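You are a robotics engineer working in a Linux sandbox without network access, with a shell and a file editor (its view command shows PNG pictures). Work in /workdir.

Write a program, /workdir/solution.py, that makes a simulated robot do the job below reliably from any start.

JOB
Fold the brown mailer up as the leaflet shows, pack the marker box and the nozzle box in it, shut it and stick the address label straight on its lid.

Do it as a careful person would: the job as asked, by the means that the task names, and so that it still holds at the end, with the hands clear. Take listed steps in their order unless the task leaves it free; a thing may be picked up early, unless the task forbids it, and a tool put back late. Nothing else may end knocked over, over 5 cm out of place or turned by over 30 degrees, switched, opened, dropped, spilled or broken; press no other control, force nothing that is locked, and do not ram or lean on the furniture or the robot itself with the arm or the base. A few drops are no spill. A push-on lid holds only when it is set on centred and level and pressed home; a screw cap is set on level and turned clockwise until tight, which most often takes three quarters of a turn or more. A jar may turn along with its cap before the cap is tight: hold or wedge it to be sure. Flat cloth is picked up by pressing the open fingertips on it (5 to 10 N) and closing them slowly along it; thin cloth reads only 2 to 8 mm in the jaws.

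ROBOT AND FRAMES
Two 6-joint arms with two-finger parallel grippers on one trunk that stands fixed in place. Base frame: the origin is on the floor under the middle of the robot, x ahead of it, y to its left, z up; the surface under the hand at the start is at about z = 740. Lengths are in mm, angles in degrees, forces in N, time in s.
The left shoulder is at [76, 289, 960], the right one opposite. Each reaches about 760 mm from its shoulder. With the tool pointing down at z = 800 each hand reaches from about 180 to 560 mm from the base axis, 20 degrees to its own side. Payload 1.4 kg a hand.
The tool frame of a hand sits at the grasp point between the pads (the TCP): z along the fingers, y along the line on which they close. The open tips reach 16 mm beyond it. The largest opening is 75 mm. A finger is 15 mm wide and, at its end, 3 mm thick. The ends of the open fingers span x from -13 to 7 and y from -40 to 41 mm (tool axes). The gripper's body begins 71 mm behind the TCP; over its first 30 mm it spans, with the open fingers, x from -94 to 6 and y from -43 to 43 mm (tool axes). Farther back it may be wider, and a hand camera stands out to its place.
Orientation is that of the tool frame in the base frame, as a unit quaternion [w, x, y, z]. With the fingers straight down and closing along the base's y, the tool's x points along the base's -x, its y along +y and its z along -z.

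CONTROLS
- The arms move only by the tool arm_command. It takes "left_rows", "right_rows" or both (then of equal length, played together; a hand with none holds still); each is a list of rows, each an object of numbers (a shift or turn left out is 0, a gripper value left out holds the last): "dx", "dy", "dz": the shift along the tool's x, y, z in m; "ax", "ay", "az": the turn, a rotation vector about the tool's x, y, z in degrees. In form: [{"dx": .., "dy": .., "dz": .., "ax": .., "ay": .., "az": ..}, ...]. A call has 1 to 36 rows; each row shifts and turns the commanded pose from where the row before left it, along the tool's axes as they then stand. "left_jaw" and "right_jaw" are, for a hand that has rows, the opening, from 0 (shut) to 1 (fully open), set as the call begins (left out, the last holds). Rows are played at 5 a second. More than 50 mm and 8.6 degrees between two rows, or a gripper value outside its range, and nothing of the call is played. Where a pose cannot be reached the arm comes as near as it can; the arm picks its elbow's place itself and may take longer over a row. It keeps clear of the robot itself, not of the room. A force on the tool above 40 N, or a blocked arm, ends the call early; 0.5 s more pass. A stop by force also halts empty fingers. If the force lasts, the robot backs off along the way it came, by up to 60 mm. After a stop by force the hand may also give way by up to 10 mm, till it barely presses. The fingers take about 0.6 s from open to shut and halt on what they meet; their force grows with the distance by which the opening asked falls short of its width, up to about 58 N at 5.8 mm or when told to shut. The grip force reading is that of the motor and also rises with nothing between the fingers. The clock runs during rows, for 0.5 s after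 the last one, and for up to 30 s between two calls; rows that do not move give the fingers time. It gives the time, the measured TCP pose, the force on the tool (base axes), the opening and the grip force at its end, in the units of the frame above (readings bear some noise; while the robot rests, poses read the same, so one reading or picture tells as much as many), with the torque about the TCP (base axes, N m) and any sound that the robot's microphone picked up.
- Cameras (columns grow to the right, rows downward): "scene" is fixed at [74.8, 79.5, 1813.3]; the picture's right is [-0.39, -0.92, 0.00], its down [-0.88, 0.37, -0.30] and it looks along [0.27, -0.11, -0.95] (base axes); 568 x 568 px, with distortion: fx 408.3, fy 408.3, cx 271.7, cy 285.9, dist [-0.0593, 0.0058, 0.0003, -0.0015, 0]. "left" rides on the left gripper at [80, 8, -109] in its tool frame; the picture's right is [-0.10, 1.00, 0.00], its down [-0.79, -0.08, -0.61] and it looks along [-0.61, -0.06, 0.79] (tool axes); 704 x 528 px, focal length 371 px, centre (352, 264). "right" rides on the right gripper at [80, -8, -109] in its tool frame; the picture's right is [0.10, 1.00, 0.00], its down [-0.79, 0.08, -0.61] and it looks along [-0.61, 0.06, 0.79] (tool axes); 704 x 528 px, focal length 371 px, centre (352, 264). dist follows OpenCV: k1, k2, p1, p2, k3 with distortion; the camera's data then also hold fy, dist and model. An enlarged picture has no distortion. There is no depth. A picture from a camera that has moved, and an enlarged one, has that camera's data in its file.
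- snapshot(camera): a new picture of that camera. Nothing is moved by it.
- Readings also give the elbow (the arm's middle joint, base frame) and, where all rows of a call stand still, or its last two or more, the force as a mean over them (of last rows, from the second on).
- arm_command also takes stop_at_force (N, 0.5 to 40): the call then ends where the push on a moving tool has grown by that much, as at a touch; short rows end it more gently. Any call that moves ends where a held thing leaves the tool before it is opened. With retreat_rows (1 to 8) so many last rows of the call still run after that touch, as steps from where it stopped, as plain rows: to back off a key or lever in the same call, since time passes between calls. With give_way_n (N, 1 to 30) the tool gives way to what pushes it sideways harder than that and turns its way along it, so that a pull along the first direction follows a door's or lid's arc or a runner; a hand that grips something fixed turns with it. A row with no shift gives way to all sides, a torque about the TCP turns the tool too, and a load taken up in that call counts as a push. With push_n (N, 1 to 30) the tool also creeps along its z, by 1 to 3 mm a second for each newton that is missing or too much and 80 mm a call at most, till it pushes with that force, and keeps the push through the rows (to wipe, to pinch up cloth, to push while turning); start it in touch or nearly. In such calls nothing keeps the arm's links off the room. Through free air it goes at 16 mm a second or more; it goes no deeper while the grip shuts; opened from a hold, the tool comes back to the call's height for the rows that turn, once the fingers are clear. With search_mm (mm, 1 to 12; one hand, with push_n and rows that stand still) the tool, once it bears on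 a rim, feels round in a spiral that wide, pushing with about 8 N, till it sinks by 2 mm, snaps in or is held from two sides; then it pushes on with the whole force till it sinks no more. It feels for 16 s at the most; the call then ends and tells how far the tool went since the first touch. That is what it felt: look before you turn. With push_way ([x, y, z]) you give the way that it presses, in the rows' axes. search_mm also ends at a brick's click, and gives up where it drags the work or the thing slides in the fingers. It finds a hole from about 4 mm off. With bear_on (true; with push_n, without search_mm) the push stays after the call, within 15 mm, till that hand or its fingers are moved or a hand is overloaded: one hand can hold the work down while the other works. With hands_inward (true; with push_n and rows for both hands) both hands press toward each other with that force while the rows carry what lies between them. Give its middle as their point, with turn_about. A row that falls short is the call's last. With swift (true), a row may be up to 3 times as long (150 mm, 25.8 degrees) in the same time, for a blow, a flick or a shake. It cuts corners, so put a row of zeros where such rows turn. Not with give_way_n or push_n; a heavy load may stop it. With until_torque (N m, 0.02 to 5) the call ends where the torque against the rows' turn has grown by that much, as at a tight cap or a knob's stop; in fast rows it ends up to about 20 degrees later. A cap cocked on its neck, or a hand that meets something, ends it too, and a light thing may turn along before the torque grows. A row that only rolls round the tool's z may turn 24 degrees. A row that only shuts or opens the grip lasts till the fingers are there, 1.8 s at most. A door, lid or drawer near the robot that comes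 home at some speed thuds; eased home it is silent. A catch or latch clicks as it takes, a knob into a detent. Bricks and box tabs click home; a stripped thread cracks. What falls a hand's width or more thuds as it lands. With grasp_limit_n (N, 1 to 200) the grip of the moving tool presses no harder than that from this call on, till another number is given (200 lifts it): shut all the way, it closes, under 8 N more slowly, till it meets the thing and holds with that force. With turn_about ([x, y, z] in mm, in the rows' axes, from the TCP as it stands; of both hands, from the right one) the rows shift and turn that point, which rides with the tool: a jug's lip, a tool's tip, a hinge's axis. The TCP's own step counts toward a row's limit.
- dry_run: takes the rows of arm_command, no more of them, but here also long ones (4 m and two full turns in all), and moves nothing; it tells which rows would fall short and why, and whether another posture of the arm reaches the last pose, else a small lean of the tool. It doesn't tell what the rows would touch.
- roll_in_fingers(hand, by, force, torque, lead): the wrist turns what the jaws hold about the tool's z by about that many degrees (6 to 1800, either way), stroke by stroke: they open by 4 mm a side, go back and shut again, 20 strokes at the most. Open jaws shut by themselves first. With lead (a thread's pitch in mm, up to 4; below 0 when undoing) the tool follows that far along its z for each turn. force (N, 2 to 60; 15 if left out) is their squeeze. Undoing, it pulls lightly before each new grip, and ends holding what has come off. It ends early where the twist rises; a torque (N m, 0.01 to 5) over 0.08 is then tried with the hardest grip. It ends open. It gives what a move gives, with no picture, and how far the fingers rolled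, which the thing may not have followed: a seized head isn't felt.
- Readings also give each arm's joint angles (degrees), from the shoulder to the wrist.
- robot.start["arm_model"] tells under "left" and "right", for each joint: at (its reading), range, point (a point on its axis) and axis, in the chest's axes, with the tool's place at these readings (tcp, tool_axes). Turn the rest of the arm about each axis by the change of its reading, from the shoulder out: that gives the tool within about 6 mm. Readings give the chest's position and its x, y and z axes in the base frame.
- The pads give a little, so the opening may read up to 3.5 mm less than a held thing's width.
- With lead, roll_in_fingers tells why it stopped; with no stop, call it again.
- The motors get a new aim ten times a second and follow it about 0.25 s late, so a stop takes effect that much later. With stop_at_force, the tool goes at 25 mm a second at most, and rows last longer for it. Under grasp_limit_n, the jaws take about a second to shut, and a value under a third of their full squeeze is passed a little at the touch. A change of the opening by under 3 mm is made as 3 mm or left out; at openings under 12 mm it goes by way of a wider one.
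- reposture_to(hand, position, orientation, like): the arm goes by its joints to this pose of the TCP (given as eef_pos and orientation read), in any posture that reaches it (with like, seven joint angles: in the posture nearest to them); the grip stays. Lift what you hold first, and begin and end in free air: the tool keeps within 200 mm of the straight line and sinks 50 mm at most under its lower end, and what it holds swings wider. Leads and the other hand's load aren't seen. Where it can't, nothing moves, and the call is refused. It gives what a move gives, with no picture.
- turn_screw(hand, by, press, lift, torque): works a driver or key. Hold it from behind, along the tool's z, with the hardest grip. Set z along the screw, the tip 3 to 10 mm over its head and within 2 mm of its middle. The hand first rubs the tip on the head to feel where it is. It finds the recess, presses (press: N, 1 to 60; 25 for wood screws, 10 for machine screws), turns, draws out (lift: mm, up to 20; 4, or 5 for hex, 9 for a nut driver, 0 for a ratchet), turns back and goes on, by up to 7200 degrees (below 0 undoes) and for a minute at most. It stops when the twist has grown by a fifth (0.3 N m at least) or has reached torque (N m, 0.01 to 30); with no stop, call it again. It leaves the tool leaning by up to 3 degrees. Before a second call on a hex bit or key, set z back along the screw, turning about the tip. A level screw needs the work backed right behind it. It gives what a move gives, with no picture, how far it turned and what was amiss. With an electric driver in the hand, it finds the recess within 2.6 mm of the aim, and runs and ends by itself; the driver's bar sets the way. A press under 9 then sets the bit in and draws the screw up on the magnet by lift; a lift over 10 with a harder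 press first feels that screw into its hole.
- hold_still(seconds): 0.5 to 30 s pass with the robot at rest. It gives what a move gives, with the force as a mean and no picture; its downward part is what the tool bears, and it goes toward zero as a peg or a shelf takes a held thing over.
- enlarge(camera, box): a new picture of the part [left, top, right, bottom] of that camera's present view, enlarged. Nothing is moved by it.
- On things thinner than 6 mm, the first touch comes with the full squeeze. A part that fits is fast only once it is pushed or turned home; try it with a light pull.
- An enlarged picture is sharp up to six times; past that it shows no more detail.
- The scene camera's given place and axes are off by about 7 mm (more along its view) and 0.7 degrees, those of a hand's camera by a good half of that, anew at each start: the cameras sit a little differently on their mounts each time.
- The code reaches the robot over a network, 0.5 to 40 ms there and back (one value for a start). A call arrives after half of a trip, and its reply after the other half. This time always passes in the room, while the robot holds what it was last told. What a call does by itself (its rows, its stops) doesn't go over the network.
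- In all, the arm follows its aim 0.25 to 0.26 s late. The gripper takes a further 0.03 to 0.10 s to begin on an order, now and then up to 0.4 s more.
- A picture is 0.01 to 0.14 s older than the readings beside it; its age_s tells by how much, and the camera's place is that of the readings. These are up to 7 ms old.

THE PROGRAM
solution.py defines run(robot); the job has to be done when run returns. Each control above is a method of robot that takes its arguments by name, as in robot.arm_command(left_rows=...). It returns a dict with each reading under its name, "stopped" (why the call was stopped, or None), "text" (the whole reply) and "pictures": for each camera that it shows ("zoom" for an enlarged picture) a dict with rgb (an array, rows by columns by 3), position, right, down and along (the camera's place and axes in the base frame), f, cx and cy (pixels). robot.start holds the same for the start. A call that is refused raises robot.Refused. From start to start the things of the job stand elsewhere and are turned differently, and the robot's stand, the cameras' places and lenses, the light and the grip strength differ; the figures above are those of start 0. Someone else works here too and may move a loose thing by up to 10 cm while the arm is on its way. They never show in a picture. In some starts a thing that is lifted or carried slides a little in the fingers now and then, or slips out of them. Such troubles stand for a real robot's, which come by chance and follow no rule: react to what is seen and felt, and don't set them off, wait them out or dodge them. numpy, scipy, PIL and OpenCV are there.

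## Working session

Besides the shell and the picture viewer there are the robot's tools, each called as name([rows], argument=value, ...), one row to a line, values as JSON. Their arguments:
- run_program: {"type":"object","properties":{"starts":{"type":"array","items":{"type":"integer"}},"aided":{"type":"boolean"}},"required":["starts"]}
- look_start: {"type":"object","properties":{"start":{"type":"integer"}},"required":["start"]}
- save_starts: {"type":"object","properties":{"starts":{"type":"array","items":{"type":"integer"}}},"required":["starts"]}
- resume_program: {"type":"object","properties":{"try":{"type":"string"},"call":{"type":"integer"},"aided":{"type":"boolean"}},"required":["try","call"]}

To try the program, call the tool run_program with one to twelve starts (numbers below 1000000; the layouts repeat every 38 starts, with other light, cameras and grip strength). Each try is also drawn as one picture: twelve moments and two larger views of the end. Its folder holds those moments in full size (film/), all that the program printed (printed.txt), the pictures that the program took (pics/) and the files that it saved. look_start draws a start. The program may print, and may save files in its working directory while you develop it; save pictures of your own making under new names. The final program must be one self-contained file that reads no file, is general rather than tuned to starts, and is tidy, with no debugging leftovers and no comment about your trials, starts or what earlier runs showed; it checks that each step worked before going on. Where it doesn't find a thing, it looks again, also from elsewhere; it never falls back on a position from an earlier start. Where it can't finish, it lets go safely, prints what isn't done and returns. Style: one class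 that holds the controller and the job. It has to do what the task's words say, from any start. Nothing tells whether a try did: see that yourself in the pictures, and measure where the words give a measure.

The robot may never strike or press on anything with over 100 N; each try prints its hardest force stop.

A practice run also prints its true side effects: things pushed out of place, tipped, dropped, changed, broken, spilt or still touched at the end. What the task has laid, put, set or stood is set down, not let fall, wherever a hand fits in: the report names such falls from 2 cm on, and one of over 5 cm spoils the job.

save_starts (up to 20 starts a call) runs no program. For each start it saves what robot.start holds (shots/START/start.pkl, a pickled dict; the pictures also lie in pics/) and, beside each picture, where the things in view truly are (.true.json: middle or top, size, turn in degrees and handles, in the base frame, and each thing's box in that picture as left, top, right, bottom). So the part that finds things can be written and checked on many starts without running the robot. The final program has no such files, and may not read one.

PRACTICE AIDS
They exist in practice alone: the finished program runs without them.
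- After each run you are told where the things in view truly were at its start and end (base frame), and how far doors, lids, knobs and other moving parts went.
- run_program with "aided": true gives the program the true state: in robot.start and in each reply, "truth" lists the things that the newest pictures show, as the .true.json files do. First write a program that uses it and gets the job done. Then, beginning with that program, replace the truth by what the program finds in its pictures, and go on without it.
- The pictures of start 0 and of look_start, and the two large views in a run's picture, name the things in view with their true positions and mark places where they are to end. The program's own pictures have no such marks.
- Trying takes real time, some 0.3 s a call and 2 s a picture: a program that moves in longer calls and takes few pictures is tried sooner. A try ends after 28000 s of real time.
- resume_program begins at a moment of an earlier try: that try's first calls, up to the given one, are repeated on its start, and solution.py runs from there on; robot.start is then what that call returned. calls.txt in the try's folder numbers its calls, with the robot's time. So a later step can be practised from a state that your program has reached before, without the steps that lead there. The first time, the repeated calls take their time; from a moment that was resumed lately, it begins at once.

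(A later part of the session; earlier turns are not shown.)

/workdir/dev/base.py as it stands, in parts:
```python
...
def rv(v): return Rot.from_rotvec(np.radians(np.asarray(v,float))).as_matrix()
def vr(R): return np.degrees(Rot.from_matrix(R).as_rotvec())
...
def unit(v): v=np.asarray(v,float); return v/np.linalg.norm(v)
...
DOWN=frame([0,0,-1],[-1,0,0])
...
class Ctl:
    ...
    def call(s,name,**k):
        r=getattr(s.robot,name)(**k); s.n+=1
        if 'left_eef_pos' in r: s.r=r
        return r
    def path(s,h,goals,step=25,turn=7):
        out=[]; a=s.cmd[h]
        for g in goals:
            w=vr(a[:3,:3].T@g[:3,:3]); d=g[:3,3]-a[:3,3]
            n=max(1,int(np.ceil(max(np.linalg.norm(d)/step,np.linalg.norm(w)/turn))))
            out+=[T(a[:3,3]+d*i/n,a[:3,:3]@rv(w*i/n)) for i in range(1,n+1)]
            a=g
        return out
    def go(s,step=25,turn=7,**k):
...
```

run_program(starts=[5], aided=true)

```text
start 5: the program ran to its end; ended at 6 s after 13 calls; force stops 0; side effects: none; picture: runs/004_start5/film.png
truly, at the start (base frame, mm): brown mailer middle [365.0, -44.0, 741.0], turned -100.0 degrees; marker box middle [281.0, 346.0, 758.0], turned 41.0 degrees; brown mailer inside top [369.0, -45.0, 743.0], turned -100.0 degrees; nozzle box middle [345.0, 401.0, 758.0], turned 41.0 degrees; address label middle [354.0, -411.0, 815.0], turned -68.0 degrees; label feeder middle [392.0, -395.0, 777.0], turned -68.0 degrees; brown mailer left inner wall middle [399.0, 150.0, 741.0], turned to 0.0 degrees (shut 90.0, open 0.0); brown mailer left wall top middle [393.0, 116.0, 741.0], turned to 0.0 degrees (shut 90.0, open 0.0); web order board middle [320.0, 366.0, 744.0], turned 41.0 degrees; brown mailer left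 outer wall middle [387.0, 80.0, 741.0], turned to -0.0 degrees (shut 90.0, open 0.0); brown mailer left front ear middle [299.0, 84.0, 741.0], turned to -0.0 degrees (shut 90.0, open 0.0); brown mailer left back ear middle [471.0, 55.0, 741.0], turned to 0.0 degrees (shut 90.0, open 0.0); brown mailer right inner wall middle [332.0, -238.0, 741.0], turned to 0.0 degrees (shut 90.0, open 0.0); web order leaflet middle [646.0, 322.0, 873.0], turned -90.0 degrees; brown mailer right wall top middle [338.0, -203.0, 741.0], turned to 0.0 degrees (shut 90.0, open 0.0); brown mailer front wall middle [278.0, -29.0, 741.0], turned to 0.0 degrees (shut 90.0, open 0.0)
truly, at the end (base frame, mm): brown mailer middle [365.0, -44.0, 741.0], turned -100.0 degrees; marker box middle [281.0, 346.0, 758.0], turned 41.0 degrees; brown mailer inside top [369.0, -45.0, 743.0], turned -100.0 degrees; nozzle box middle [345.0, 401.0, 758.0], turned 41.0 degrees; address label middle [354.0, -411.0, 815.0], turned -68.0 degrees; label feeder middle [392.0, -395.0, 777.0], turned -68.0 degrees; brown mailer right inner wall middle [332.0, -238.0, 741.0], turned to 0.0 degrees (shut 90.0, open 0.0); brown mailer right wall top middle [338.0, -203.0, 741.0], turned to 0.0 degrees (shut 90.0, open 0.0); web order board middle [320.0, 366.0, 744.0], turned 41.0 degrees; brown mailer right outer wall middle [344.0, -168.0, 741.0], turned to -0.0 degrees (shut 90.0, open 0.0); brown mailer right back ear middle [432.0, -172.0, 741.0], turned to 0.0 degrees (shut 90.0, open 0.0); brown mailer right front ear middle [259.0, -142.0, 741.0], turned to -0.0 degrees (shut 90.0, open 0.0); brown mailer left inner wall middle [399.0, 150.0, 741.0], turned to 0.0 degrees (shut 90.0, open 0.0); brown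 mailer right lid wing middle [521.0, -178.0, 741.0], turned to 0.0 degrees (shut 90.0, open 0.0); brown mailer left wall top middle [393.0, 116.0, 741.0], turned to 0.0 degrees (shut 90.0, open 0.0); brown mailer left front ear middle [299.0, 84.0, 741.0], turned to -0.0 degrees (shut 90.0, open 0.0)
truly, parts that move: brown mailer left inner wall turns from 90 (shut) to 0 (open) degrees: 0 at the start, 0 to 0 on the way, 0 at the end; brown mailer left wall top turns from 90 (shut) to 0 (open) degrees: 0 at the start, 0 to 0 on the way, 0 at the end; brown mailer left outer wall turns from 90 (shut) to 0 (open) degrees: -0 at the start, -0 to -0 on the way, -0 at the end; brown mailer left front ear turns from 90 (shut) to 0 (open) degrees: -0 at the start, -0 to -0 on the way, -0 at the end; brown mailer left back ear turns from 90 (shut) to 0 (open) degrees: 0 at the start, 0 to 0 on the way, 0 at the end; brown mailer right inner wall turns from 90 (shut) to 0 (open) degrees: 0 at the start, 0 to 0 on the way, 0 at the end; brown mailer right wall top turns from 90 (shut) to 0 (open) degrees: 0 at the start, 0 to 0 on the way, 0 at the end; brown mailer front wall turns from 90 (shut) to 0 (open) degrees: 0 at the start, 0 to 0 on the way, 0 at the end
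88.2] err [0. 0. 0.] [0. 0. 0.] F [ 0.5  0.1 -0.1] w 75.0 q [-28.1   5.2   0.   97.3  77.1  90.6 -27.9]
time: 1.6
left_eef_pos: [304.8, 328.5, 999.6]
left_orientation: [0.003, -0.001, 1.0, 0.004]
left_contact_force: [1.4, -0.2, 0.7]
left_wrist_torque: [0.02, -0.05, 0.01]
left_width: 75.0
left_grip_force: 0.0
left_joint angles: [-5.4, 3.6, 0.0, 96.3, 79.6, 90.5, -5.3]
left_elbow: [96.2, 303.1, 1223.0]
right_eef_pos: [298.1, -332.6, 995.9]
right_orientation: [-0.004, 0.0, 1.0, -0.002]
right_contact_force: [-0.8, 0.1, -2.0]
right_wrist_torque: [-0.02, 0.0, 0.04]
right_width: 75.0
right_grip_force: 0.2
right_joint angles: [-6.5, 3.0, 0.0, 97.9, 79.5, 90.3, -6.4]
right_elbow: [94.0, -304.0, 1224.0]
left joints allow a turn about the tool's z of: [120.0, -130.0]
right joints allow a turn about the tool's z of: [130.0, -120.0]
chest position: [-0.1, -0.2, 960.1]
chest axes: [[1.0, 0.0, 0.0], [0.0, 1.0, 0.0], [0.0, 0.0, 1.0]]
dict_keys(['stopped', 'text', 'time', 'left_eef_pos', 'left_orientation', 'left_contact_force', 'left_wrist_torque', 'left_width', 'left_grip_force', 'left_joint angles', 'left_elbow', 'right_eef_pos', 'right_orientation', 'right_contact_force', 'right_wrist_torque', 'right_width', 'right_grip_force', 'right_joint angles', 'right_elbow', "left joints allow a turn about the tool's z of", "right joints allow a turn about the tool's z of", 'chest position', 'chest axes', 'truth', 'pictures']) dict_keys([])
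1  l pos [304.8 328.5 999.6] err [ 4.8 -1.5 -0.4] [ 0.5 -0.3  0.1] F [ 1.4 -0.2  0.7] w 75.0 q [-5.4  3.6  0.  96.3 79.6 90.5 -5.3]
1  r pos [ 298.1 -332.6  995.9] err [-1.9 -2.6 -4.1] [-0.2  0.5 -0. ] F [-0.8  0.1 -2. ] w 75.0 q [-6.5  3.   0.  97.9 79.5 90.3 -6.4]
2  l pos [304.5 328.9 999.6] err [ 4.5 -1.1 -0.4] [ 0.5 -0.3  0.1] F [1.7 0.4 1.7] w 75.0 q [-5.5  3.6  0.  96.3 79.7 90.5 -5.4]
2  r pos [ 298.3 -332.5  995.9] err [-1.7 -2.5 -4.1] [-0.2  0.3 -0. ] F [-0.6  0.1 -0.6] w 75.0 q [-6.4  3.   0.  97.9 79.5 90.3 -6.5]
9  r pos [ 321.8 -418.1  903.5] err [1.8 1.9 3.5] [-0.7 -0.6 -0.1] F [0.5 0.7 1.4] w 75.0 q [-21.   13.7   0.  106.7  58.8  90.4 -20.8]
11  r pos [ 312.2 -426.   852.4] err [ 2.2 -1.   2.4] [-0.7 -0.6 -0.1] F [-0.1 -0.3  1.5] w 75.0 q [-22.8  16.8   0.  115.3  47.1  90.4 -22.7]
right hand would fall short: row 1 (row 1: joint 4 at its end (1 is at the shoulder); short by 87.0 mm and 0.0 degrees; no clear posture reaches the last pose from here; it does with the tool turned by [0.0, -30.0, 0.0] degrees about the base axes)
```

```bash
cd /workdir; head -3 runs/004_start5/printed.txt; cat runs/004_start5/calls.txt | cut -c1-150; ls runs/004_start5/pics/*.png runs/004_start5/film; cat > dev/mont.py <<'E'
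import sys
from PIL import Image, ImageDraw
import os
def mont(files,cols=3,scale=1.0,out='/tmp/m.png',crop=None):
    ims=[Image.open(f).convert('RGB') for f in files]
    if crop: ims=[i.crop(crop) for i in ims]
    ims=[i.resize((int(i.width*scale),int(i.height*scale)),Image.LANCZOS) for i in ims]
    w=max(i.width for i in ims);h=max(i.height for i in ims)
    W=Image.new('RGB',(w*min(cols,len(ims)),h*((len(ims)+cols-1)//cols)))
    for k,i in enumerate(ims):
        ImageDraw.Draw(i).text((3,3),os.path.basename(files[k])[:-4],fill=(255,255,0))
        W.paste(i,((k%cols)*w,(k//cols)*h))
    W.save(out)
if __name__=='__main__':
    mont(sys.argv[3:],int(sys.argv[1]),float(sys.argv[2]))
E
python3 dev/mont.py 3 1 runs/004_start5/pics/00[3-8]_zoom.png
```

```text
/workdir/runs/004_start5
0  l pos [354.5 225.5 977.8] err [0. 0. 0.] [0. 0. 0.] F [-0.3 -0.4 -0.2] w 75.0 q [12.6 16.1  0.  86.5 77.1 90.5 12.7]
0  r pos [ 277.8 -441.4  988.2] err [0. 0. 0.] [0. 0. 0.] F [ 0.5  0.1 -0.1] w 75.0 q [-28.1   5.2   0.   97.3  77.1  90.6 -27.9]
1 1.6 s arm_command
2 2.8 s arm_command
3 2.8 s enlarge
4 2.9 s enlarge
5 2.9 s enlarge
6 3.0 s enlarge
7 3.0 s enlarge
8 3.1 s enlarge
9 4.8 s arm_command
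10 4.8 s snapshot
11 6.0 s arm_command
12 6.0 s snapshot
13 6.1 s dry_run
runs/004_start5/pics/000_left.png
runs/004_start5/pics/000_right.png
runs/004_start5/pics/000_scene.png
runs/004_start5/pics/003_zoom.png
runs/004_start5/pics/004_zoom.png
runs/004_start5/pics/005_zoom.png
runs/004_start5/pics/006_zoom.png
runs/004_start5/pics/007_zoom.png
runs/004_start5/pics/008_zoom.png
runs/004_start5/pics/010_right.png
runs/004_start5/pics/013_right.png

runs/004_start5/film:
00_0s.png
01_0s.png
02_0s.png
03_6s.png
04_6s.png
05_6s.png
06_6s.png
07_6s.png
08_6s.png
09_6s.png
10_6s.png
11_6s.png
```

View /tmp/m.png

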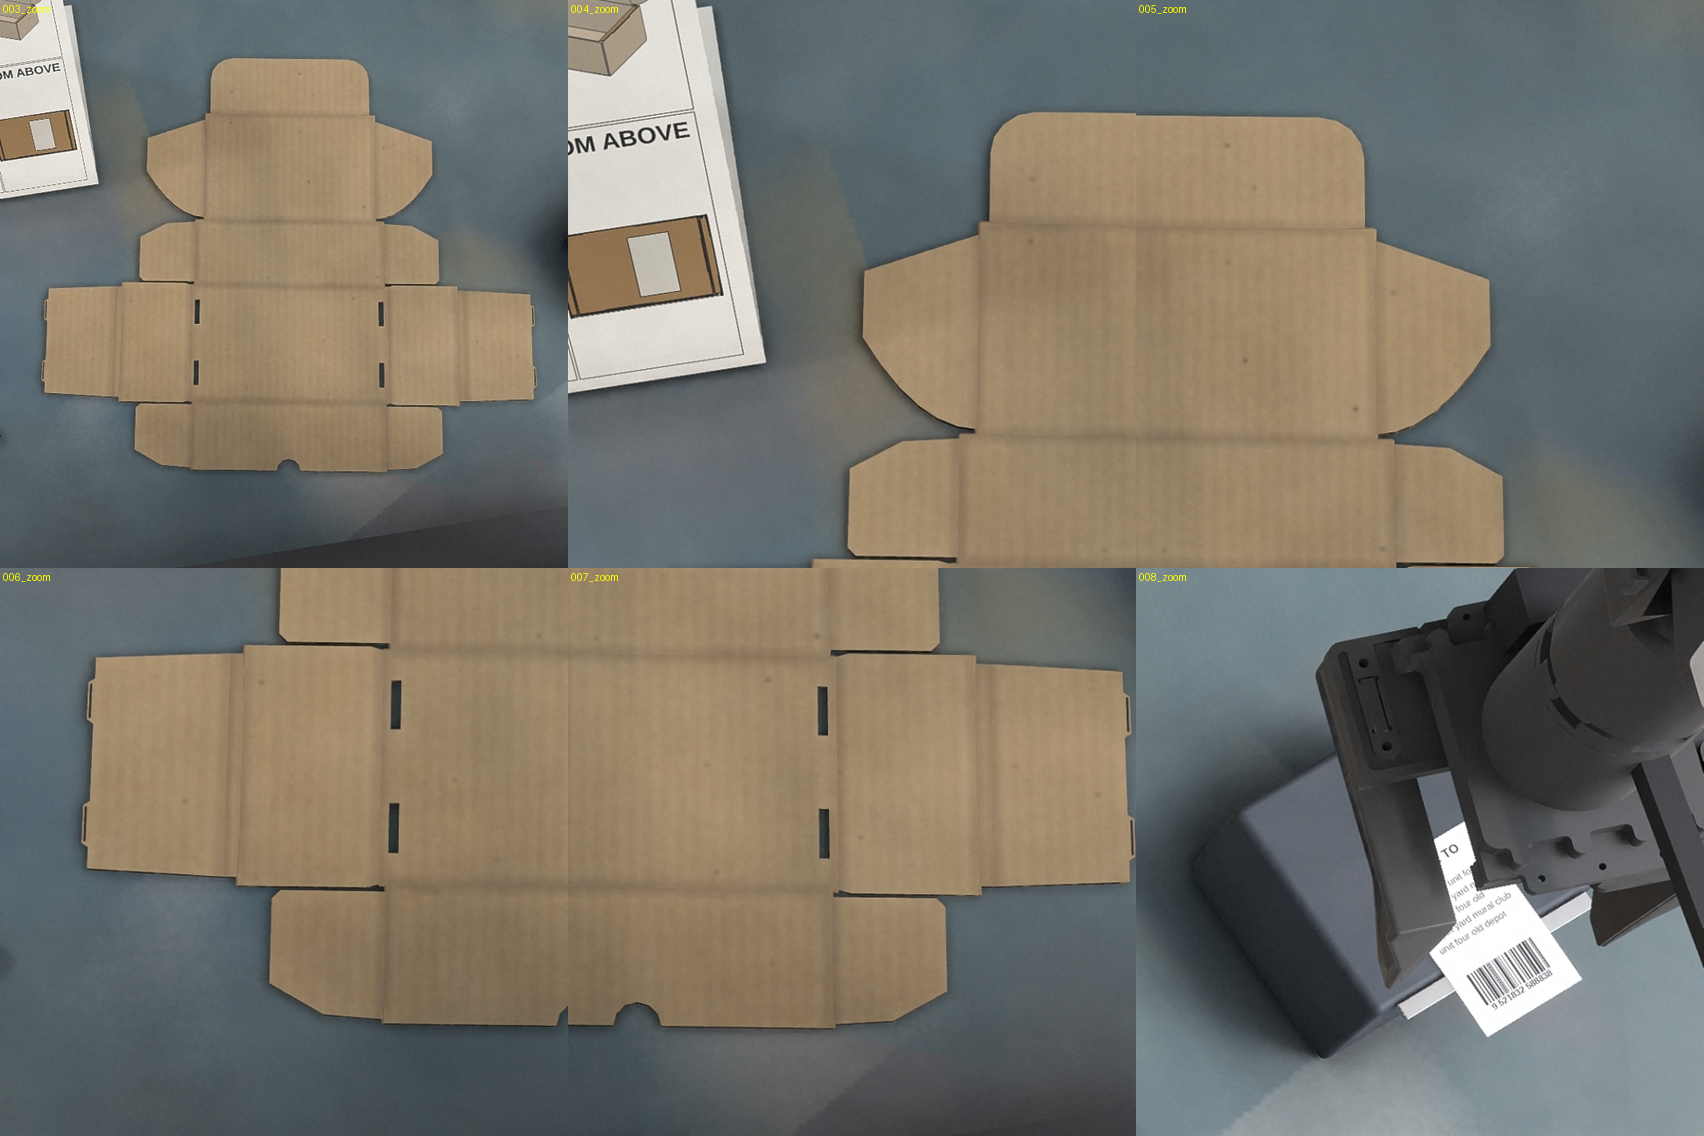

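```bash
cd /workdir; python3 dev/mont.py 2 1 runs/004_start5/pics/01*_right.png; cat runs/004_start5/pics/003_zoom.json runs/004_start5/pics/000_scene.json; python3 -c "import cv2,scipy,numpy;print(cv2.__version__,scipy.__version__,numpy.__version__)"; python3 -c "import matplotlib" ; python3 -c "
from PIL import Image
print(Image.open('runs/004_start5/film.png').size,Image.open('runs/004_start5/film/05_6s.png').size)"
```

```text
{"position": [68.6, 66.1, 1836.1], "right": [-0.1626, -0.9867, 0.0], "down": [-0.9682, 0.1596, -0.1927], "along": [0.1902, -0.0313, -0.9812], "f": 1193.4, "cx": 216.8, "cy": 443.3, "age_s": 0.092}{"position": [68.6, 66.1, 1836.1], "right": [-0.1626, -0.9867, 0.0], "down": [-0.9682, 0.1596, -0.1927], "along": [0.1902, -0.0313, -0.9812], "f": 425.7, "cx": 271.7, "cy": 285.9, "fy": 425.7, "dist": [-0.0593, 0.0058, 0.0003, -0.0015, 0], "model": "radial", "age_s": 0.072}4.12.0 1.16.1 2.3.5
(1280, 1000) (640, 400)Traceback (most recent call last):
  File "<string>", line 1, in <module>
    import matplotlib
ModuleNotFoundError: No module named 'matplotlib'
```

View /tmp/m.png

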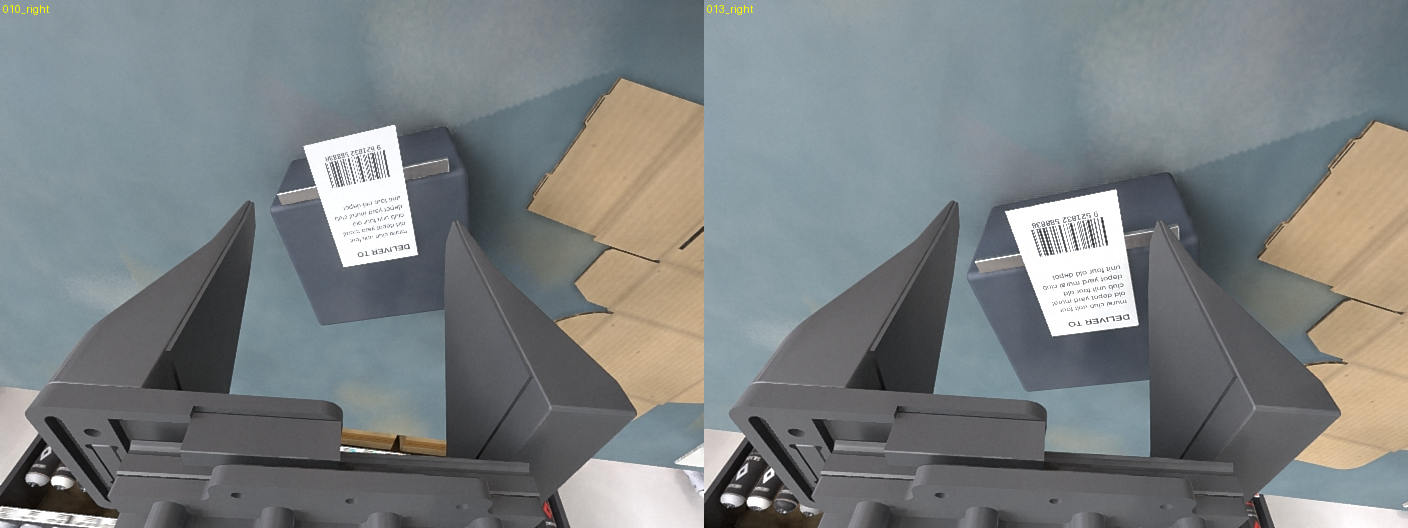

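View /workdir/runs/004_start5/film.png

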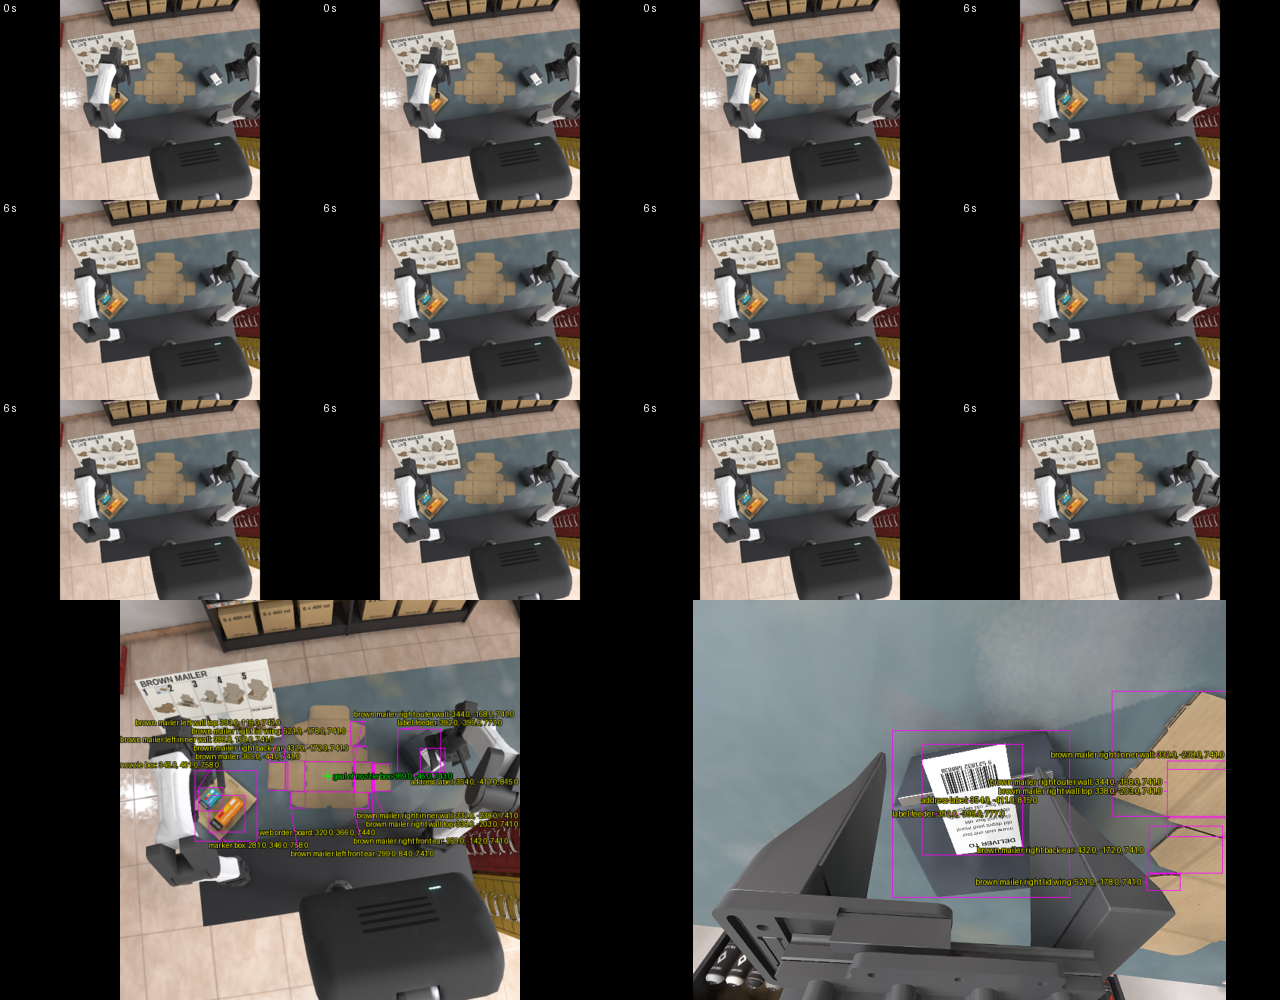

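```bash
cd /workdir; cat > dev/geom.py <<'E'
import json,numpy as np,collections
A=collections.defaultdict(list)
for i in range(38):
    T={}
    for c in ['scene','left','right']:
        for t in json.load(open(f'shots/{i}/pics/000_{c}.true.json'))['things']: T[t['name']]=t
    m=T['brown mailer']; c=np.array(m['centre']); a=np.radians(m['yaw'])
    # refine yaw
    R=np.array([[np.cos(a),np.sin(a),0],[-np.sin(a),np.cos(a),0],[0,0,1]])
    for n,t in T.items():
        if n.startswith('brown mailer '):
            for k in('centre','pivot','top'):
                if k in t: A[n,k].append(R@(np.array(t[k])-c))
            if 'handles' in t: A[n,'h'].append(R@(np.array(t['handles'][0])-c))
            if 'axis' in t: A[n,'ax'].append(R@np.array(t['axis']))
np.set_printoptions(precision=1,suppress=True)
for n in sorted({k[0] for k in A}):
    print(n[13:],len(A[n,'centre']),*[(k,str(np.mean(A[n,k],0))) for k in('centre','pivot','h','ax','top') if A[n,k]])
E
python3 dev/geom.py | tr -d "'()"
cat > dev/rect0.py <<'E'
import json,numpy as np,cv2
im=cv2.imread('runs/004_start5/pics/003_zoom.png'); j=json.load(open('runs/004_start5/pics/003_zoom.json'))
a=np.radians(-100); c=np.array([365,-44,742.5])
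X=np.array([np.cos(a),np.sin(a),0]);Y=np.array([-np.sin(a),np.cos(a),0])
S=3
xs=np.arange(-250*S,250*S)/S; ys=np.arange(310*S,-140*S,-1)/S
P=c+xs[None,:,None]*X+ys[:,None,None]*Y-np.array(j['position'])
u=P@j['right']/(P@j['along'])*j['f']+j['cx']; v=P@j['down']/(P@j['along'])*j['f']+j['cy']
o=cv2.remap(im,u.astype('f4'),v.astype('f4'),cv2.INTER_CUBIC)
cv2.imwrite('/tmp/rect.png',o)
lab=cv2.cvtColor(o,cv2.COLOR_BGR2LAB).astype(float)
m=((o[...,2].astype(int)-o[...,0])>22).astype('u1')
cs,_=cv2.findContours(m,cv2.RETR_CCOMP,cv2.CHAIN_APPROX_NONE)
cs=sorted(cs,key=cv2.contourArea)[::-1]
for cc in cs[:1]:
    p=cv2.approxPolyDP(cc,2.5,True)[:,0]
    print([(round(float(xs[x]),1),round(float(ys[y]),1)) for x,y in p])
for cc in cs[1:]:
    x,y,w,h=cv2.boundingRect(cc)
    if 50<h<100 and w<30: print(xs[x],xs[x+w],ys[y],ys[y+h])
E
python3 dev/rect0.py
```

```text
back wall 29 centre, [-0.1 89.   0. ] pivot, [ 0.  56.4  0. ] ax, [ 1. -0.  0.]
front wall 38 centre, [ -0.  -88.8   0. ] pivot, [ -0.1 -56.4   0. ] ax, [-1.  0.  0.]
inside 0 top, [-0.1  4.   2. ]
left back ear 16 centre, [-115.2   87.4    0. ] pivot, [-90.1  89.6   0. ] h, [-134.4   83.5    0. ] ax, [-0.  1.  0.]
left front ear 33 centre, [-114.9  -87.8    0. ] pivot, [-89.9 -89.8   0. ] h, [-134.4  -83.9    0. ] ax, [-0.  1.  0.]
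left inner wall 32 centre, [-197.1   -0.2    0. ] pivot, [-165.2   -0.2    0. ] h, [-221.5   -0.3    0. ] ax, [0. 1. 0.]
left lid wing 2 centre, [-105.3  176.7    0. ] pivot, [-81.5 174.8   0. ] h, [-129.8  188.1    0. ] ax, [0. 1. 0.]
left outer wall 37 centre, [-126.    -0.1    0. ] pivot, [-93.4  -0.    0. ] ax, [0. 1. 0.]
left wall top 35 centre, [-161.9   -0.3    0. ] pivot, [-158.4   -0.2    0. ] ax, [0. 1. 0.]
lid 4 centre, [  0.6 176.2   0. ] pivot, [  0.5 121.5   0. ] ax, [ 1. -0.  0.]
right back ear 27 centre, [115.   87.6   0. ] pivot, [89.8 89.7  0. ] h, [134.2  83.6   0. ] ax, [-0. -1.  0.]
right front ear 35 centre, [114.9 -87.7   0. ] pivot, [ 89.9 -89.9   0. ] h, [134.5 -83.8   0. ] ax, [-0. -1.  0.]
right inner wall 32 centre, [197.1  -0.    0. ] pivot, [165.1  -0.    0. ] h, [221.3   0.    0. ] ax, [-0. -1.  0.]
right lid wing 6 centre, [106.3 176.3   0. ] pivot, [ 82.3 174.7   0. ] h, [130.2 187.4   0. ] ax, [-0. -1.  0.]
right outer wall 34 centre, [125.9  -0.1   0. ] pivot, [93.2 -0.1  0. ] ax, [-0. -1.  0.]
right wall top 37 centre, [161.7  -0.    0. ] pivot, [158.3  -0.1   0. ] ax, [-0. -1.  0.]
[(-55.3, 294.0), (-63.3, 288.7), (-68.3, 281.0), (-69.7, 273.3), (-69.7, 238.7), (-71.0, 236.7), (-74.3, 235.7), (-75.7, 229.7), (-79.7, 227.3), (-130.3, 210.0), (-131.7, 207.3), (-131.7, 174.3), (-123.3, 160.3), (-114.3, 149.3), (-100.0, 136.3), (-92.7, 132.0), (-79.0, 128.0), (-77.3, 126.3), (-82.3, 125.3), (-85.3, 122.7), (-110.7, 121.3), (-135.7, 107.0), (-136.3, 68.3), (-132.7, 62.3), (-133.7, 61.0), (-150.7, 60.7), (-155.0, 56.0), (-222.0, 53.3), (-222.7, 44.3), (-225.0, 41.3), (-225.3, 24.3), (-222.7, 19.3), (-222.7, -14.7), (-225.3, -19.0), (-225.3, -36.7), (-222.7, -40.3), (-222.3, -48.7), (-155.0, -52.3), (-152.3, -56.3), (-132.7, -57.0), (-132.0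, -58.3), (-136.3, -63.7), (-136.0, -102.3), (-109.7, -117.0), (-90.0, -118.0), (-82.3, -120.7), (-74.3, -121.0), (-5.3, -120.7), (1.7, -111.3), (8.0, -110.0), (13.3, -112.0), (19.7, -121.0), (97.3, -121.3), (100.3, -119.0), (126.0, -117.3), (149.3, -104.3), (151.0, -101.7), (151.0, -63.7), (146.3, -58.7), (147.0, -57.7), (166.7, -57.7), (169.7, -53.0), (237.3, -50.0), (237.7, -42.0), (240.3, -37.7), (240.3, -19.7), (238.0, -16.3), (238.3, 19.3), (240.7, 22.3), (241.0, 39.7), (238.3, 43.3), (238.3, 51.7), (230.7, 53.3), (170.3, 56.0), (167.3, 60.3), (149.0, 60.7), (152.0, 67.7), (151.7, 106.0), (127.7, 120.0), (101.7, 122.0), (97.7, 125.0), (93.0, 126.0), (94.0, 127.3), (109.0, 131.7), (117.7, 137.7), (129.3, 148.3), (138.7, 160.0), (147.7, 174.3), (147.7, 208.0), (138.3, 212.7), (93.0, 229.0), (92.0, 235.0), (87.7, 236.3), (86.7, 238.7), (86.7, 275.0), (84.7, 282.7), (81.3, 287.7), (74.0, 293.3), (65.0, 295.3), (-33.3, 295.7), (-49.0, 295.3)]
92.66666666666667 98.0 -17.0 -41.0
93.0 98.33333333333333 43.333333333333336 19.333333333333332
-82.33333333333333 -77.33333333333333 43.333333333333336 19.666666666666668
-82.33333333333333 -77.33333333333333 -16.666666666666668 -40.333333333333336
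```

```bash
cd /workdir; cat >> dev/base.py <<'E'
class Arm:
    def __init__(s,m,chest=np.array([0,0,960.])):
        k=[0,1,3,4,5,6]
        s.at=np.array(m['at'])[k]; s.rng=np.array(m['range'])[k]; s.pt=np.array(m['point'])[k]+chest
        s.ax=np.array([unit(m['axis'][i]) for i in k])
        U,_,V=np.linalg.svd(np.array(m['tool_axes']).T); s.tool=T(np.array(m['tcp'])+chest,U@V)
    def fk(s,q,full=False):
        M=np.eye(4); P=[];A=[]
        for i in range(6):
            P.append(M[:3,:3]@s.pt[i]+M[:3,3]); A.append(M[:3,:3]@s.ax[i])
            R=rv(s.ax[i]*(q[i]-s.at[i])); M=M@T(s.pt[i]-R@s.pt[i],R)
        M=M@s.tool
        return (M,np.array(P),np.array(A)) if full else M
    def jac(s,q):
        M,P,A=s.fk(q,True)
        return M,np.r_[np.cross(A,M[:3,3]-P).T*np.pi/180,A.T]
    def ik(s,G,q=None,margin=0):
        q=np.array(s.at if q is None else q,float); W=np.array([1,1,1,3,3,3.])
        for it in range(60):
            M,J=s.jac(q); e=np.r_[G[:3,3]-M[:3,3],vr(G[:3,:3]@M[:3,:3].T)]*W
            if np.abs(e).max()<0.05: break
            J=J*W[:,None]; d=np.linalg.solve(J.T@J+0.1*np.eye(6),J.T@e)
            d*=min(1,20/max(np.abs(d).max(),1e-9))
            q=np.clip(q+d,s.rng[:,0]+margin,s.rng[:,1]-margin)
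        return q,np.linalg.norm(e)
def joints(r,h): return np.array(r[h+'_joint angles'])[[0,1,3,4,5,6]]
E
cat > solution.py <<'E'
import sys; sys.path.insert(0,'/workdir/dev')
from base import *
def run(robot):
    c=Ctl(robot); rng=np.random.default_rng(1); log=[]
    arms={h:Arm(robot.start['arm_model'][h]) for h in('left','right')}
    m=[t for t in robot.start['truth'] if t['name']=='brown mailer'][0]; mc=np.array(m['centre'])
    park={'left':T([250,380,1000],DOWN),'right':T([250,-380,1000],DOWN)}
    c.go(left=[park['left']],right=[park['right']])
    for h,sg in(('left',1),('right',-1)):
        n=0
        while n<16:
            R=rv([0,0,-sg*35+rng.uniform(-70,70)])@rv([rng.uniform(-35,35),rng.uniform(-35,35),0])@DOWN
            p=mc+[rng.uniform(-60,100),rng.uniform(-120,120),rng.uniform(80,200)]
            G=T(p,R); q,e=arms[h].ik(G,joints(c.r,h),8)
            if e>1: continue
            c.go(**{h:[G]},step=40,turn=8)
            c.go(**{h:[G]*2})
            r=c.call('snapshot',camera=h); n+=1
            log.append(dict(h=h,cmd=G,r={k:v for k,v in c.r.items() if k not in('pictures','truth')},pic=r['pictures'][h]))
        c.go(**{h:[park[h]]})
    pickle.dump(dict(log=log,m=m,model=robot.start['arm_model']),open('cal.pkl','wb'))
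    print([k for k in r if k!='truth'])
E
```

```text
(no output)
```

run_program(starts=[5,35], aided=true)

```text
start 5: the program ran to its end; ended at 117 s after 99 calls; force stops 0; side effects: none; picture: runs/005_start5/film.png
truly, at the start (base frame, mm): brown mailer middle [365.0, -44.0, 741.0], turned -100.0 degrees; marker box middle [281.0, 346.0, 758.0], turned 41.0 degrees; brown mailer inside top [369.0, -45.0, 743.0], turned -100.0 degrees; nozzle box middle [345.0, 401.0, 758.0], turned 41.0 degrees; address label middle [354.0, -411.0, 815.0], turned -68.0 degrees; label feeder middle [392.0, -395.0, 777.0], turned -68.0 degrees; brown mailer left inner wall middle [399.0, 150.0, 741.0], turned to 0.0 degrees (shut 90.0, open 0.0); brown mailer left wall top middle [393.0, 116.0, 741.0], turned to 0.0 degrees (shut 90.0, open 0.0); web order board middle [320.0, 366.0, 744.0], turned 41.0 degrees; brown mailer left outer wall middle [387.0, 80.0, 741.0], turned to -0.0 degrees (shut 90.0, open 0.0); brown mailer left front ear middle [299.0, 84.0, 741.0], turned to -0.0 degrees (shut 90.0, open 0.0); brown mailer left back ear middle [471.0, 55.0, 741.0], turned to 0.0 degrees (shut 90.0, open 0.0); brown mailer right inner wall middle [332.0, -238.0, 741.0], turned to 0.0 degrees (shut 90.0, open 0.0); web order leaflet middle [646.0, 322.0, 873.0], turned -90.0 degrees; brown mailer right wall top middle [338.0, -203.0, 741.0], turned to 0.0 degrees (shut 90.0, open 0.0); brown mailer front wall middle [278.0, -29.0, 741.0], turned to 0.0 degrees (shut 90.0, open 0.0)
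truly, at the end (base frame, mm): brown mailer middle [365.0, -44.0, 741.0], turned -100.0 degrees; marker box middle [281.0, 346.0, 758.0], turned 41.0 degrees; brown mailer inside top [369.0, -45.0, 743.0], turned -100.0 degrees; nozzle box middle [345.0, 401.0, 758.0], turned 41.0 degrees; address label middle [354.0, -411.0, 815.0], turned -68.0 degrees; label feeder middle [392.0, -395.0, 777.0], turned -68.0 degrees; web order board middle [320.0, 366.0, 744.0], turned 41.0 degrees; brown mailer right inner wall middle [332.0, -238.0, 741.0], turned to 0.0 degrees (shut 90.0, open 0.0); brown mailer right wall top middle [338.0, -203.0, 741.0], turned to 0.0 degrees (shut 90.0, open 0.0); brown mailer right outer wall middle [344.0, -168.0, 741.0], turned to -0.0 degrees (shut 90.0, open 0.0); brown mailer right front ear middle [259.0, -142.0, 741.0], turned to -0.0 degrees (shut 90.0, open 0.0); brown mailer left inner wall middle [399.0, 150.0, 741.0], turned to 0.0 degrees (shut 90.0, open 0.0); brown mailer right back ear middle [432.0, -172.0, 741.0], turned to 0.0 degrees (shut 90.0, open 0.0); brown mailer left front ear middle [299.0, 84.0, 741.0], turned to -0.0 degrees (shut 90.0, open 0.0); brown mailer left wall top middle [393.0, 116.0, 741.0], turned to 0.0 degrees (shut 90.0, open 0.0); brown mailer left outer wall middle [387.0, 80.0, 741.0], turned to -0.0 degrees (shut 90.0, open 0.0)
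truly, parts that move: brown mailer left inner wall turns from 90 (shut) to 0 (open) degrees: 0 at the start, 0 to 0 on the way, 0 at the end; brown mailer left wall top turns from 90 (shut) to 0 (open) degrees: 0 at the start, 0 to 0 on the way, 0 at the end; brown mailer left outer wall turns from 90 (shut) to 0 (open) degrees: -0 at the start, -0 to -0 on the way, -0 at the end; brown mailer left front ear turns from 90 (shut) to 0 (open) degrees: -0 at the start, -0 to -0 on the way, -0 at the end; brown mailer left back ear turns from 90 (shut) to 0 (open) degrees: 0 at the start, 0 to 0 on the way, 0 at the end; brown mailer right inner wall turns from 90 (shut) to 0 (open) degrees: 0 at the start, 0 to 0 on the way, 0 at the end; brown mailer right wall top turns from 90 (shut) to 0 (open) degrees: 0 at the start, 0 to 0 on the way, 0 at the end; brown mailer front wall turns from 90 (shut) to 0 (open) degrees: 0 at the start, 0 to 0 on the way, 0 at the end
['stopped', 'text', 'taken', 'pictures']

start 35: the program ran to its end; ended at 117 s after 99 calls; force stops 0; side effects: none; picture: runs/005_start35/film.png
truly, at the start (base frame, mm): brown mailer middle [408.0, -31.0, 741.0], turned -90.0 degrees; marker box middle [412.0, 330.0, 758.0], turned 32.0 degrees; brown mailer inside top [412.0, -31.0, 743.0], turned -90.0 degrees; nozzle box middle [483.0, 375.0, 758.0], turned 32.0 degrees; address label middle [463.0, -379.0, 815.0], turned -95.0 degrees; brown mailer right front ear middle [321.0, -147.0, 741.0], turned to -0.0 degrees (shut 90.0, open 0.0); brown mailer front wall middle [319.0, -32.0, 741.0], turned to 0.0 degrees (shut 90.0, open 0.0); brown mailer right outer wall middle [408.0, -157.0, 741.0], turned to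 -0.0 degrees (shut 90.0, open 0.0); brown mailer right wall top middle [409.0, -193.0, 741.0], turned to 0.0 degrees (shut 90.0, open 0.0); brown mailer right inner wall middle [409.0, -228.0, 741.0], turned to 0.0 degrees (shut 90.0, open 0.0); brown mailer left front ear middle [320.0, 83.0, 741.0], turned to -0.0 degrees (shut 90.0, open 0.0); brown mailer left wall top middle [407.0, 131.0, 741.0], turned to 0.0 degrees (shut 90.0, open 0.0); brown mailer left inner wall middle [407.0, 166.0, 741.0], turned to 0.0 degrees (shut 90.0, open 0.0); brown mailer left outer wall middle [407.0, 95.0, 741.0], turned to -0.0 degrees (shut 90.0, open 0.0); brown mailer right back ear middle [496.0, -146.0, 741.0], turned to 0.0 degrees (shut 90.0, open 0.0); brown mailer back wall middle [497.0, -31.0, 741.0], turned to -0.0 degrees (shut 90.0, open 0.0)
truly, at the end (base frame, mm): brown mailer middle [408.0, -31.0, 741.0], turned -90.0 degrees; marker box middle [412.0, 330.0, 758.0], turned 32.0 degrees; brown mailer inside top [412.0, -31.0, 743.0], turned -90.0 degrees; nozzle box middle [483.0, 375.0, 758.0], turned 32.0 degrees; address label middle [463.0, -379.0, 815.0], turned -95.0 degrees; web order board middle [452.0, 344.0, 744.0], turned 32.0 degrees; brown mailer right inner wall middle [409.0, -228.0, 741.0], turned to 0.0 degrees (shut 90.0, open 0.0); label feeder middle [504.0, -382.0, 777.0], turned -95.0 degrees; brown mailer right front ear middle [321.0, -147.0, 741.0], turned to -0.0 degrees (shut 90.0, open 0.0); brown mailer right wall top middle [409.0, -193.0, 741.0], turned to 0.0 degrees (shut 90.0, open 0.0); brown mailer left inner wall middle [407.0, 166.0, 741.0], turned to 0.0 degrees (shut 90.0, open 0.0); brown mailer right outer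 wall middle [408.0, -157.0, 741.0], turned to -0.0 degrees (shut 90.0, open 0.0); brown mailer left wall top middle [407.0, 131.0, 741.0], turned to 0.0 degrees (shut 90.0, open 0.0); brown mailer left front ear middle [320.0, 83.0, 741.0], turned to -0.0 degrees (shut 90.0, open 0.0); brown mailer left outer wall middle [407.0, 95.0, 741.0], turned to -0.0 degrees (shut 90.0, open 0.0); brown mailer right back ear middle [496.0, -146.0, 741.0], turned to 0.0 degrees (shut 90.0, open 0.0)
truly, parts that move: brown mailer right front ear turns from 90 (shut) to 0 (open) degrees: -0 at the start, -0 to -0 on the way, -0 at the end; brown mailer front wall turns from 90 (shut) to 0 (open) degrees: 0 at the start, 0 to 0 on the way, 0 at the end; brown mailer right outer wall turns from 90 (shut) to 0 (open) degrees: -0 at the start, -0 to -0 on the way, -0 at the end; brown mailer right wall top turns from 90 (shut) to 0 (open) degrees: 0 at the start, 0 to 0 on the way, 0 at the end; brown mailer right inner wall turns from 90 (shut) to 0 (open) degrees: 0 at the start, 0 to 0 on the way, 0 at the end; brown mailer left front ear turns from 90 (shut) to 0 (open) degrees: -0 at the start, -0 to -0 on the way, -0 at the end; brown mailer left wall top turns from 90 (shut) to 0 (open) degrees: 0 at the start, 0 to 0 on the way, 0 at the end; brown mailer left inner wall turns from 90 (shut) to 0 (open) degrees: 0 at the start, 0 to 0 on the way, 0 at the end
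['stopped', 'text', 'taken', 'pictures']
```

```bash
cd /workdir; cat > dev/vis.py <<'E'
from base import *
import cv2
from scipy.ndimage import map_coordinates
HALF=[(0,-110.5),(6,-112),(10,-116),(12,-121.2),(89,-121.2),(91,-119),(117,-117.5),(142,-103),(142,-64),(138,-59.5),None,
      (145,-57.3),(158,-57.3),None,(162,-53.7),(228,-51),(228,-42),(230.7,-38),(230.7,-21),(228,-17),(228,17),(230.7,21),(230.7,38),(228,42),(228,51),(162,53.7),None,(158,57.3),(145,57.3),None,
      (138,59.5),(142,64),(142,103),(117,117.5),(96,119),None,(96,128),(108,135),(120,146),(129,157),(138,171),(138,205),(84,225),None,(77.5,233),(77.5,272),(75.5,280),(72,285),(65,290),(57,291),(0,291)]
def outline(step=5):
    P=[];N=[]
    for a,b in zip(HALF,HALF[1:]):
        if a is None or b is None: continue
        a=np.array(a,float);b=np.array(b,float);L=np.linalg.norm(b-a);n=max(1,int(L/step))
        for t in (np.arange(n)+.5)/n:
            d=(b-a)/L
            for s in(1,-1):
                P.append([s*(a+(b-a)*t)[0],(a+(b-a)*t)[1],0]);N.append([s*d[1],-d[0],0])
    return np.array(P),np.array(N)
def campose(p):
    R=np.c_[p['right'],p['down'],p['along']];U,_,V=np.linalg.svd(R);return T(p['position'],U@V)
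def proj(p,C,P):
    Q=(P-C[:3,3])@C[:3,:3]; z=np.maximum(Q[...,2],1)
    return np.stack([Q[...,0]/z*p['f']+p['cx'],Q[...,1]/z*p['f']+p['cy']],-1)
def ap(M,P): return np.asarray(P,float)@M[:3,:3].T+M[:3,3]
E
cat > /tmp/a.py <<'E'
import sys; sys.path.insert(0,'/workdir/dev')
from vis import *
D=pickle.load(open('runs/005_start5/cal.pkl','rb')); m=D['m']
M=T([*m['centre'][:2],742.5],rv([0,0,m['yaw']])); P,N=outline()
ims=[]
for e in D['log'][::6]:
    p=e['pic']; im=p['rgb'].copy()
    for u in proj(p,campose(p),ap(M,P)): 
        if abs(u).max()<2000: cv2.circle(im,(int(u[0]),int(u[1])),1,(255,0,0),-1)
    ims.append(cv2.resize(im,None,fx=.75,fy=.75,interpolation=cv2.INTER_AREA))
cv2.imwrite('/tmp/m.png',np.vstack([np.hstack(ims[:3]),np.hstack(ims[3:6])])[...,::-1])
E
python3 /tmp/a.py
```

```text
(no output)
```

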